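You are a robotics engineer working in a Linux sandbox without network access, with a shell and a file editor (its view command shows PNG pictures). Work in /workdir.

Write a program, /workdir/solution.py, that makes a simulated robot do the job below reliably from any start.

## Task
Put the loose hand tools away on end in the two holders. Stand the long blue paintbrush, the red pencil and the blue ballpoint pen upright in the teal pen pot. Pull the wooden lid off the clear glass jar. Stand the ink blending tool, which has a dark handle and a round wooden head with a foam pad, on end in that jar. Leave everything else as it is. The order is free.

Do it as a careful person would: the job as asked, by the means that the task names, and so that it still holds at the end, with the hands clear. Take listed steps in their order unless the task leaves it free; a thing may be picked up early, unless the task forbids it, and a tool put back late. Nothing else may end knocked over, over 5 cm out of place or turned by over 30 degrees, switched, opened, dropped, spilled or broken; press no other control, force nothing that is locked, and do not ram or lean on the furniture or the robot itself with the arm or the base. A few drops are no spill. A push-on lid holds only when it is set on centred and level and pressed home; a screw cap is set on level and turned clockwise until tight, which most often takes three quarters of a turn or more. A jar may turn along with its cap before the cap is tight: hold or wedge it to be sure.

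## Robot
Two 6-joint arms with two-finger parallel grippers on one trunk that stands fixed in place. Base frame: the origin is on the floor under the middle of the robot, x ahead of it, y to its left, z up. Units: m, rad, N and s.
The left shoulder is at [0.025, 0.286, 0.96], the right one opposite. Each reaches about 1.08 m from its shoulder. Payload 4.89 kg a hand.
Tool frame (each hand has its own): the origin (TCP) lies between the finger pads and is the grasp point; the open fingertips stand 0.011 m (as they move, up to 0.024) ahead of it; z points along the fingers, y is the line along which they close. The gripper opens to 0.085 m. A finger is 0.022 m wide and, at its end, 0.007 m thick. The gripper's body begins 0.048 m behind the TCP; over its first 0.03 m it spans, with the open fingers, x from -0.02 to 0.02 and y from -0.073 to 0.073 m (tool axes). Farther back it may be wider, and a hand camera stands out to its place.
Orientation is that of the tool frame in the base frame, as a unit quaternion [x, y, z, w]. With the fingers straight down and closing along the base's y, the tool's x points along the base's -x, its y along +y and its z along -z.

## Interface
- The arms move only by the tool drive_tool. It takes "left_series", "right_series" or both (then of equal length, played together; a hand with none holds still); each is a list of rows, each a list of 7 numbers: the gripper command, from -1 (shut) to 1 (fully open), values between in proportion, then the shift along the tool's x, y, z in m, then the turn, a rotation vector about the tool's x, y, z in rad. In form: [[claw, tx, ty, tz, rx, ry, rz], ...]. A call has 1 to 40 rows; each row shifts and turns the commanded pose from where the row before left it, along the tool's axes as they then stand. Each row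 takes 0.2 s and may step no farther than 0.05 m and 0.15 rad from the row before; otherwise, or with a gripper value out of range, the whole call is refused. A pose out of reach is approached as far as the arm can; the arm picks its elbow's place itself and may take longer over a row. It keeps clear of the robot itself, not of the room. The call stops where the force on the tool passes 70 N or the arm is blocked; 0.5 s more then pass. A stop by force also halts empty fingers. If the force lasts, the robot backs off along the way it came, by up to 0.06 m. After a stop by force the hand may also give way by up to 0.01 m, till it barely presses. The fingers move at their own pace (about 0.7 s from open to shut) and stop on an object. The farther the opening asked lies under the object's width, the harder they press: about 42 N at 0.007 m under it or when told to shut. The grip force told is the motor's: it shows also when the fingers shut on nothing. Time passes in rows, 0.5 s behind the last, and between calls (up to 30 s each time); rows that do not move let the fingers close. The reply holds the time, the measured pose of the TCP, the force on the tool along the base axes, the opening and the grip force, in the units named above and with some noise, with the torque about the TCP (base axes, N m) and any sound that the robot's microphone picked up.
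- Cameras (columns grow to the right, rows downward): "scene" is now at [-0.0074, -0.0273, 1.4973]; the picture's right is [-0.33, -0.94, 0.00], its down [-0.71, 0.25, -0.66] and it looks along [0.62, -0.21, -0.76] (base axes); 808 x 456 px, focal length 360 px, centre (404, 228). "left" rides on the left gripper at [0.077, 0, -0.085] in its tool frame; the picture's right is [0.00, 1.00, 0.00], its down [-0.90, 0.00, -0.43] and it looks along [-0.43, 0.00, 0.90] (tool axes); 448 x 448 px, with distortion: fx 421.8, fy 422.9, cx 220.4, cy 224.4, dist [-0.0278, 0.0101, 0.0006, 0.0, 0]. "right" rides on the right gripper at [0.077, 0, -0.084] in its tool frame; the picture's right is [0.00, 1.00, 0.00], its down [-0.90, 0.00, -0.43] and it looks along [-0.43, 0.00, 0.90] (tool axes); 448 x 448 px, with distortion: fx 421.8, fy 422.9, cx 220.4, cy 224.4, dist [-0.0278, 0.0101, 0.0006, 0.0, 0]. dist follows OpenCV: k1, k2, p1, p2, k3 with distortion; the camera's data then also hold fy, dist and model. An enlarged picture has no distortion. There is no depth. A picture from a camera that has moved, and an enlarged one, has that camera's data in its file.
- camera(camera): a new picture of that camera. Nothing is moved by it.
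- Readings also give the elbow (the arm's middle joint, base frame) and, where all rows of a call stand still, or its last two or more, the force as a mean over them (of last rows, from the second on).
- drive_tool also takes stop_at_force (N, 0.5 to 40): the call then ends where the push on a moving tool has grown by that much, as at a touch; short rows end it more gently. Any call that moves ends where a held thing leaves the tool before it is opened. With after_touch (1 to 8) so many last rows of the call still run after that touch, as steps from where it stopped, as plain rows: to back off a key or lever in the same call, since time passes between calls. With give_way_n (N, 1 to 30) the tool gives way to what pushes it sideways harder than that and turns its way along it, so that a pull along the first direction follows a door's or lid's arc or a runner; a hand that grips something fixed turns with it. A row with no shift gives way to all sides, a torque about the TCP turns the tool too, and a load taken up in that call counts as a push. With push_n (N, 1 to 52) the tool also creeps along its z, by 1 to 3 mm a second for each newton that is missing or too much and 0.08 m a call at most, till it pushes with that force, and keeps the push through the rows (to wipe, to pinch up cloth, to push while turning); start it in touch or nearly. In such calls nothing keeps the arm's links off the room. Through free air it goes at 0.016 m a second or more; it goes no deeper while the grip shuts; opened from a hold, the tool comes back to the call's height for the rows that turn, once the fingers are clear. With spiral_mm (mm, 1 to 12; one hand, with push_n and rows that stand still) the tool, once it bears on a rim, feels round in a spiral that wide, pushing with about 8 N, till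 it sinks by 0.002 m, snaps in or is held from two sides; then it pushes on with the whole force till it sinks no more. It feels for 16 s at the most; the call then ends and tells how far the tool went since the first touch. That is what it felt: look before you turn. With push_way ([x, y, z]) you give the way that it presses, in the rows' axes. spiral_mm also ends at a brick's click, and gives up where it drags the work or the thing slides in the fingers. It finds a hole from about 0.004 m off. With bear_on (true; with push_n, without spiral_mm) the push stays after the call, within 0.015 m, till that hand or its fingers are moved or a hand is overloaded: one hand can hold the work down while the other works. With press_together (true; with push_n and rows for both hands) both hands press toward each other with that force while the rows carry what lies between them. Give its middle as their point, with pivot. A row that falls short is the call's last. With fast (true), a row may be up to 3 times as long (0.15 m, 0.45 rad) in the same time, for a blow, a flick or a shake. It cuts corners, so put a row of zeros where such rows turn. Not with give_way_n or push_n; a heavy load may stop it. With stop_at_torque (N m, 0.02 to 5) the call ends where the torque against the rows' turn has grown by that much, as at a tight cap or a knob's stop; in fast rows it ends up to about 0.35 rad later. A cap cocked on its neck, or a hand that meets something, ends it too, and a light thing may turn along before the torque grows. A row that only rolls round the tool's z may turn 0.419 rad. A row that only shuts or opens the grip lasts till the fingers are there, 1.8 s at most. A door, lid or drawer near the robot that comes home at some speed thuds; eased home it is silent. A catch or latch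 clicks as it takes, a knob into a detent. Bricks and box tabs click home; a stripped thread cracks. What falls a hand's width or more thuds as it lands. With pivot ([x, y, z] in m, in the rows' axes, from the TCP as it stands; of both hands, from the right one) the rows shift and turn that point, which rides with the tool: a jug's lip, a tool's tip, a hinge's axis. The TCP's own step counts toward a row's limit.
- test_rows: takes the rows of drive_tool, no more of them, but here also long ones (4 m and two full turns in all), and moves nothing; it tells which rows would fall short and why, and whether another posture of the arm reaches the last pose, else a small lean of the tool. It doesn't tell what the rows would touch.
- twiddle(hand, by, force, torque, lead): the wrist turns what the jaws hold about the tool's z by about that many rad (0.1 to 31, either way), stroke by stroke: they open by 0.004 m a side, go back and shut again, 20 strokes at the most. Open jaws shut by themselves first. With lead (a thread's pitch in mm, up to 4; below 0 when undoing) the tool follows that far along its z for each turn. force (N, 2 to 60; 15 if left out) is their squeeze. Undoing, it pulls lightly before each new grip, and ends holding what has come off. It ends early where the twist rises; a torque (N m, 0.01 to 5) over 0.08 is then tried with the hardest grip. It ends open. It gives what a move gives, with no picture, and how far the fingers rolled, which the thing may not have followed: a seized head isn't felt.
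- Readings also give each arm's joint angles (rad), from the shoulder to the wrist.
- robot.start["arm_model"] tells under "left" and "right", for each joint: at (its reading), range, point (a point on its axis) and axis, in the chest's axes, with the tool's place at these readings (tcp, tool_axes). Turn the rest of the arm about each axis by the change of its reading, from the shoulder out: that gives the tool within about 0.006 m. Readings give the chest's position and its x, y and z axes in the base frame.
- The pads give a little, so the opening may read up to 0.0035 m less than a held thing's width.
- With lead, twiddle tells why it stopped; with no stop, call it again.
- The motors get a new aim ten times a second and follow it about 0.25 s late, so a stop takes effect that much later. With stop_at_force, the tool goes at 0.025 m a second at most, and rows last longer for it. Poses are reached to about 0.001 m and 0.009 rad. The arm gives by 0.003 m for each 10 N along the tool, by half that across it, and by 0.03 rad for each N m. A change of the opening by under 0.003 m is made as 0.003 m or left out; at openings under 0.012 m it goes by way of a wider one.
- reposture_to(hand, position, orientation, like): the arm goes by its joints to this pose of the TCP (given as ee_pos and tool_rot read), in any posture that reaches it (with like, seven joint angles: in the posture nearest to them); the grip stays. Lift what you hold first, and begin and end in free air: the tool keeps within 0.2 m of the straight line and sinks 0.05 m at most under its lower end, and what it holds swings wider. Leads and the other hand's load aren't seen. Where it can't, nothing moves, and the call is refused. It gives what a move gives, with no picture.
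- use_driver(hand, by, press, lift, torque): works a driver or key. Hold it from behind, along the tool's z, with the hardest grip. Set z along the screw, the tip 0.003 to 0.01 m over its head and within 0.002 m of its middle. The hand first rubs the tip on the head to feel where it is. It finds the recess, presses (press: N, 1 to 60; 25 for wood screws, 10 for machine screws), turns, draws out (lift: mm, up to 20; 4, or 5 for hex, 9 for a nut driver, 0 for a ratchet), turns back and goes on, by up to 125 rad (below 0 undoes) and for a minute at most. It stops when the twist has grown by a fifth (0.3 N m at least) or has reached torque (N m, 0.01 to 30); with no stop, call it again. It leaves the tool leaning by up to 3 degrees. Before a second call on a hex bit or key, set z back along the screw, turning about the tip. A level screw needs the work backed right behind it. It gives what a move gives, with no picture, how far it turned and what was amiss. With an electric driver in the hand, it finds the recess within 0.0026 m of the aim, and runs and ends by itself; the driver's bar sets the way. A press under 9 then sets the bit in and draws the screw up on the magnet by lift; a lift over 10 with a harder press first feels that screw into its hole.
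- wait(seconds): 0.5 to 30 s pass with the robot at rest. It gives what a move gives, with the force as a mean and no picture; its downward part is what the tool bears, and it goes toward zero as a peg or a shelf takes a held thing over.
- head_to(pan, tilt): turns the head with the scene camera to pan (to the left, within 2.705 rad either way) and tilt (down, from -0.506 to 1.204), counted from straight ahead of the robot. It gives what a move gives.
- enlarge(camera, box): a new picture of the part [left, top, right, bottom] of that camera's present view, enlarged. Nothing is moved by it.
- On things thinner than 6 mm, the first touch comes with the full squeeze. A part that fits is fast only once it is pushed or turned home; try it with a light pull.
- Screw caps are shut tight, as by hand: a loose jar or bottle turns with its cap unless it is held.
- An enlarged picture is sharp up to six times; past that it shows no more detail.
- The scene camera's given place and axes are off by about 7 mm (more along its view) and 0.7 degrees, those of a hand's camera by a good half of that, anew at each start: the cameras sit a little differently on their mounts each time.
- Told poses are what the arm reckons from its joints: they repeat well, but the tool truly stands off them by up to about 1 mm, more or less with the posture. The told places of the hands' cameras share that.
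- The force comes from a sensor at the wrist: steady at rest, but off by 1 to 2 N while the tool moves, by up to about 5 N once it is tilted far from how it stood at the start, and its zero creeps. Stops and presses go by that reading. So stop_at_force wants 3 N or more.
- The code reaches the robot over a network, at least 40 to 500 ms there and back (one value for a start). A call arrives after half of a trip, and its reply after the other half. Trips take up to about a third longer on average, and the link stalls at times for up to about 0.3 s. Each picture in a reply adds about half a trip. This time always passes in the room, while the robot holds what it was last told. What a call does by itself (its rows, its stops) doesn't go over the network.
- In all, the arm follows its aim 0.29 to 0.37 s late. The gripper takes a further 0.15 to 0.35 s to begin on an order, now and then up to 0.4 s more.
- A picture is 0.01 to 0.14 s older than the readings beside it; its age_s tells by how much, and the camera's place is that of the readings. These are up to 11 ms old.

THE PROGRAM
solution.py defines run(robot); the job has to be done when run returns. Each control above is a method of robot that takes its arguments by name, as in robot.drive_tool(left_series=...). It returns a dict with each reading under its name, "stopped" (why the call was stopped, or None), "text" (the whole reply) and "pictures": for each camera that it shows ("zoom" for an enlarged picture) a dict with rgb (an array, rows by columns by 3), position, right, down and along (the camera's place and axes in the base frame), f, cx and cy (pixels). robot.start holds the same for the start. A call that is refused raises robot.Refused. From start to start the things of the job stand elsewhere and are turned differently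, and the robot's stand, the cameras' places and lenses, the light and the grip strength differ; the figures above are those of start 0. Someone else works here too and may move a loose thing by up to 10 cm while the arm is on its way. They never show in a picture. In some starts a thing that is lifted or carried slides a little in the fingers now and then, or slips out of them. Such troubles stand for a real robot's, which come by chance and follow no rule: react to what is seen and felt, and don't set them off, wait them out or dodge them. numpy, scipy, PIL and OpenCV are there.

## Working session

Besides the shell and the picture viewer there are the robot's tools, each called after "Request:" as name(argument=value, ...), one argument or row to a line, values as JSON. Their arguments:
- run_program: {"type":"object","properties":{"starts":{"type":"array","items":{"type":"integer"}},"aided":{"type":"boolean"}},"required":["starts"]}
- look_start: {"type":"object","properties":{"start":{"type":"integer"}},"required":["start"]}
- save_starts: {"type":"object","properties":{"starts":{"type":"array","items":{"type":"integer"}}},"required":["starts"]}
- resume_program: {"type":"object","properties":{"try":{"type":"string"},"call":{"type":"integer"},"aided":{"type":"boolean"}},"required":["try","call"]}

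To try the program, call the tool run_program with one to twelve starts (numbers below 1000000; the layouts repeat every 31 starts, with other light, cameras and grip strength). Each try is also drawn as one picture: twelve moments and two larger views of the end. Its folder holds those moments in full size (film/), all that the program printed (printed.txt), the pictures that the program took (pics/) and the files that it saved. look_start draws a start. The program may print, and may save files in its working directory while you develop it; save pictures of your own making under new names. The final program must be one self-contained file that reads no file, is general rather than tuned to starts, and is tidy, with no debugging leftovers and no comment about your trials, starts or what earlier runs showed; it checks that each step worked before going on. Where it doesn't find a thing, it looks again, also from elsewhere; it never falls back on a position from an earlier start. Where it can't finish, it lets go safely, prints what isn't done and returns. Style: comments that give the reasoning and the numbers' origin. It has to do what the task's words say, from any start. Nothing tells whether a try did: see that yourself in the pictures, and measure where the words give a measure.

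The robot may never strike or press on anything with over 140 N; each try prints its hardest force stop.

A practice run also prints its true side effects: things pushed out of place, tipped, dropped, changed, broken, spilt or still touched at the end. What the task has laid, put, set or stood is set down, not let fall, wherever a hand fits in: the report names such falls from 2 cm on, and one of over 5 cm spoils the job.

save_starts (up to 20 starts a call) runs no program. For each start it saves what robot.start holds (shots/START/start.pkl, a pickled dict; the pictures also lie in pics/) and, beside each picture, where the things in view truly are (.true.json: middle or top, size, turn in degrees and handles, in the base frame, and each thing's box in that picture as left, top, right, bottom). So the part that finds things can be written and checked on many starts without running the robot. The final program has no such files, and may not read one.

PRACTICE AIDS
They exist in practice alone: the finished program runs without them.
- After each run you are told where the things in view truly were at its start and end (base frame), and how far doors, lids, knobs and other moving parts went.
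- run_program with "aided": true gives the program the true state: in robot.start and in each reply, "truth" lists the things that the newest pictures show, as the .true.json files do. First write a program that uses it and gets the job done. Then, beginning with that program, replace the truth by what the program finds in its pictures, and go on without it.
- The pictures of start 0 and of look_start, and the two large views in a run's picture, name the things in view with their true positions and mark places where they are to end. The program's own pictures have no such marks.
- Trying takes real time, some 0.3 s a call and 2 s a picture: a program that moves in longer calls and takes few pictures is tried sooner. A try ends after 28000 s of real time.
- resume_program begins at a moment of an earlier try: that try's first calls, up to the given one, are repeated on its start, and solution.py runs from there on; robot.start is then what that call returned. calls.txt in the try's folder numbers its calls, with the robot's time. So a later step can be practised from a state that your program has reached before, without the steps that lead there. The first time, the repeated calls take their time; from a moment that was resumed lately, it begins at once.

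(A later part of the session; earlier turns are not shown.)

```bash
cd /workdir && md5sum solution.py solution_v14.py.bak runs/052_start5{30,41}/solution.py && tail -qn1 runs/052_start*/printed.txt | sort | uniq -c && grep -c "left the tool" runs/052_start*/printed.txt && grep -n "open(\|pickle\|truth\|import " solution.py | grep -v "is_open" ; python -m pyflakes solution.py 2>&1 | head -5
python - <<'EOF'
import cv2,glob,numpy as np
T=[]
for d in sorted(glob.glob('/workdir/runs/052_start*')):
    im=cv2.imread(d+'/film.png')[600:,:640]
    im=cv2.resize(im[70:270,160:480],None,fx=1.4,fy=1.4,interpolation=cv2.INTER_CUBIC)
    cv2.putText(im,d[-3:],(5,22),0,.8,(0,0,255),2); T.append(im)
cv2.imwrite('/workdir/view/end052.png',np.vstack([np.hstack(T[i:i+3]) for i in range(0,12,3)]))
EOF
ls runs/052_start540/film runs/052_start540/pics | tail -22
```

```text
33c199c4956849ce1a7dc761df7ce2fe  solution.py
33c199c4956849ce1a7dc761df7ce2fe  solution_v14.py.bak
33c199c4956849ce1a7dc761df7ce2fe  runs/052_start530/solution.py
33c199c4956849ce1a7dc761df7ce2fe  runs/052_start541/solution.py
     12 The job is done.
runs/052_start530/printed.txt:1
runs/052_start531/printed.txt:1
runs/052_start532/printed.txt:1
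runs/052_start533/printed.txt:0
runs/052_start534/printed.txt:0
runs/052_start535/printed.txt:1
runs/052_start536/printed.txt:0
runs/052_start537/printed.txt:0
runs/052_start538/printed.txt:0
runs/052_start539/printed.txt:1
runs/052_start540/printed.txt:1
runs/052_start541/printed.txt:0
2:import contextlib
3:import functools
4:import itertools
5:from collections import Counter, defaultdict, namedtuple
7:import cv2
8:import numpy as np
9:from scipy import ndimage, sparse, spatial
10:from scipy.sparse.csgraph import dijkstra
11:from scipy.spatial.transform import Rotation, Slerp
python3.13: No module named pyflakes
466_right.json
466_right.png
469_zoom.json
469_zoom.png
470_zoom.json
470_zoom.png
471_zoom.json
471_zoom.png
474_right.json
474_right.png
479_left.json
479_left.png
482_left.json
482_left.png
488_right.json
488_right.png
491_zoom.json
491_zoom.png
492_zoom.json
492_zoom.png
493_zoom.json
493_zoom.png
```

View /workdir/runs/052_start540/film.png

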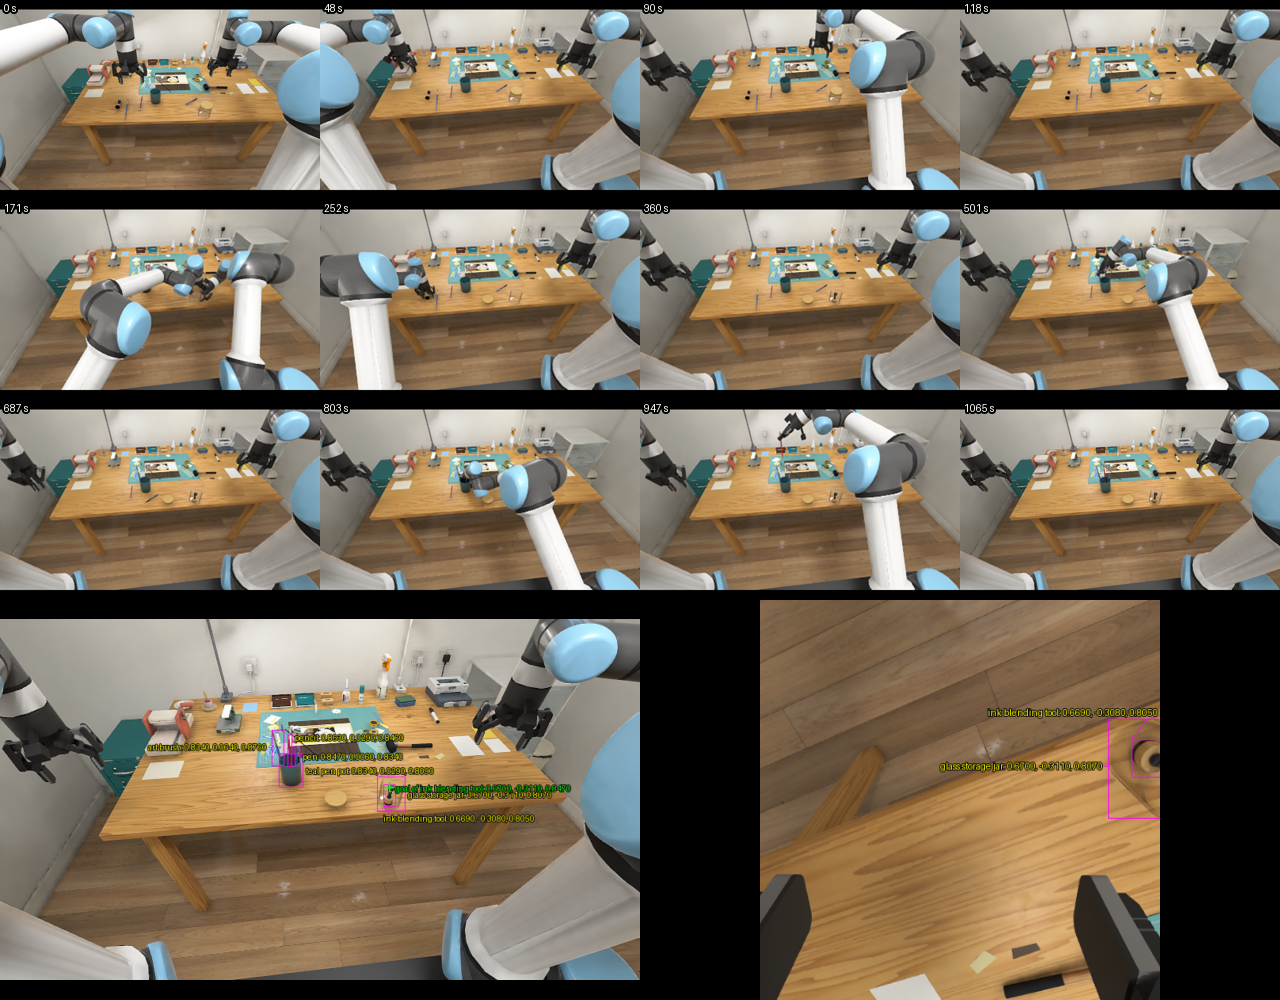

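```bash
cd /workdir && python - <<'EOF'
import cv2,glob,numpy as np
T=[]
for d in sorted(glob.glob('/workdir/runs/052_start*')):
    z=sorted(glob.glob(d+'/pics/*_zoom.png'))
    im=cv2.resize(cv2.imread(z[-2]),(606,342),interpolation=cv2.INTER_AREA)
    cv2.putText(im,d[-3:],(5,24),0,.8,(0,0,255),2); T.append(im)
cv2.imwrite('/workdir/view/end052.png',np.vstack([np.hstack(T[i:i+3]) for i in range(0,12,3)]))
EOF
```

```text
(no output)
```

View /workdir/view/end052.png

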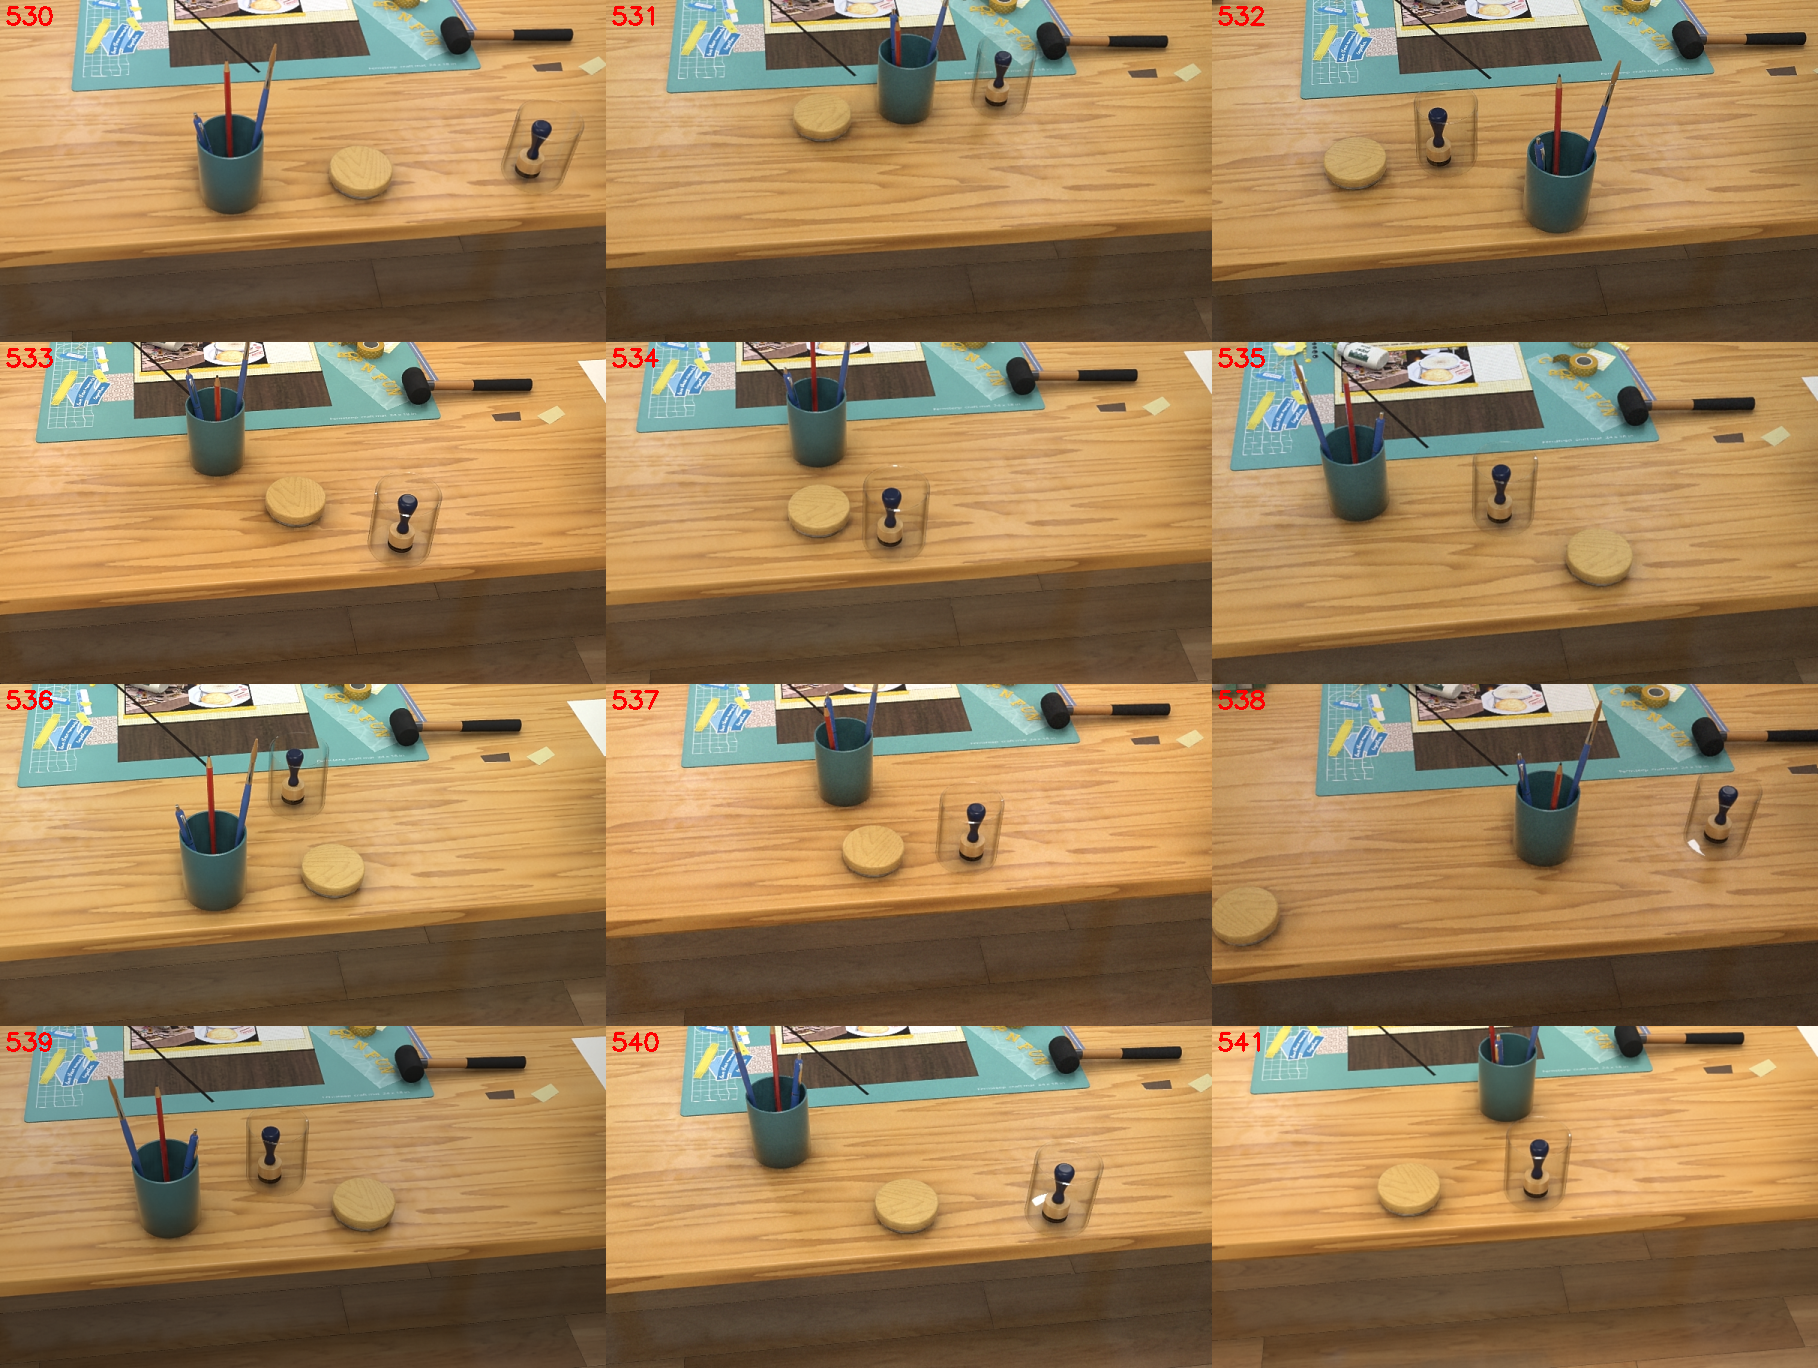

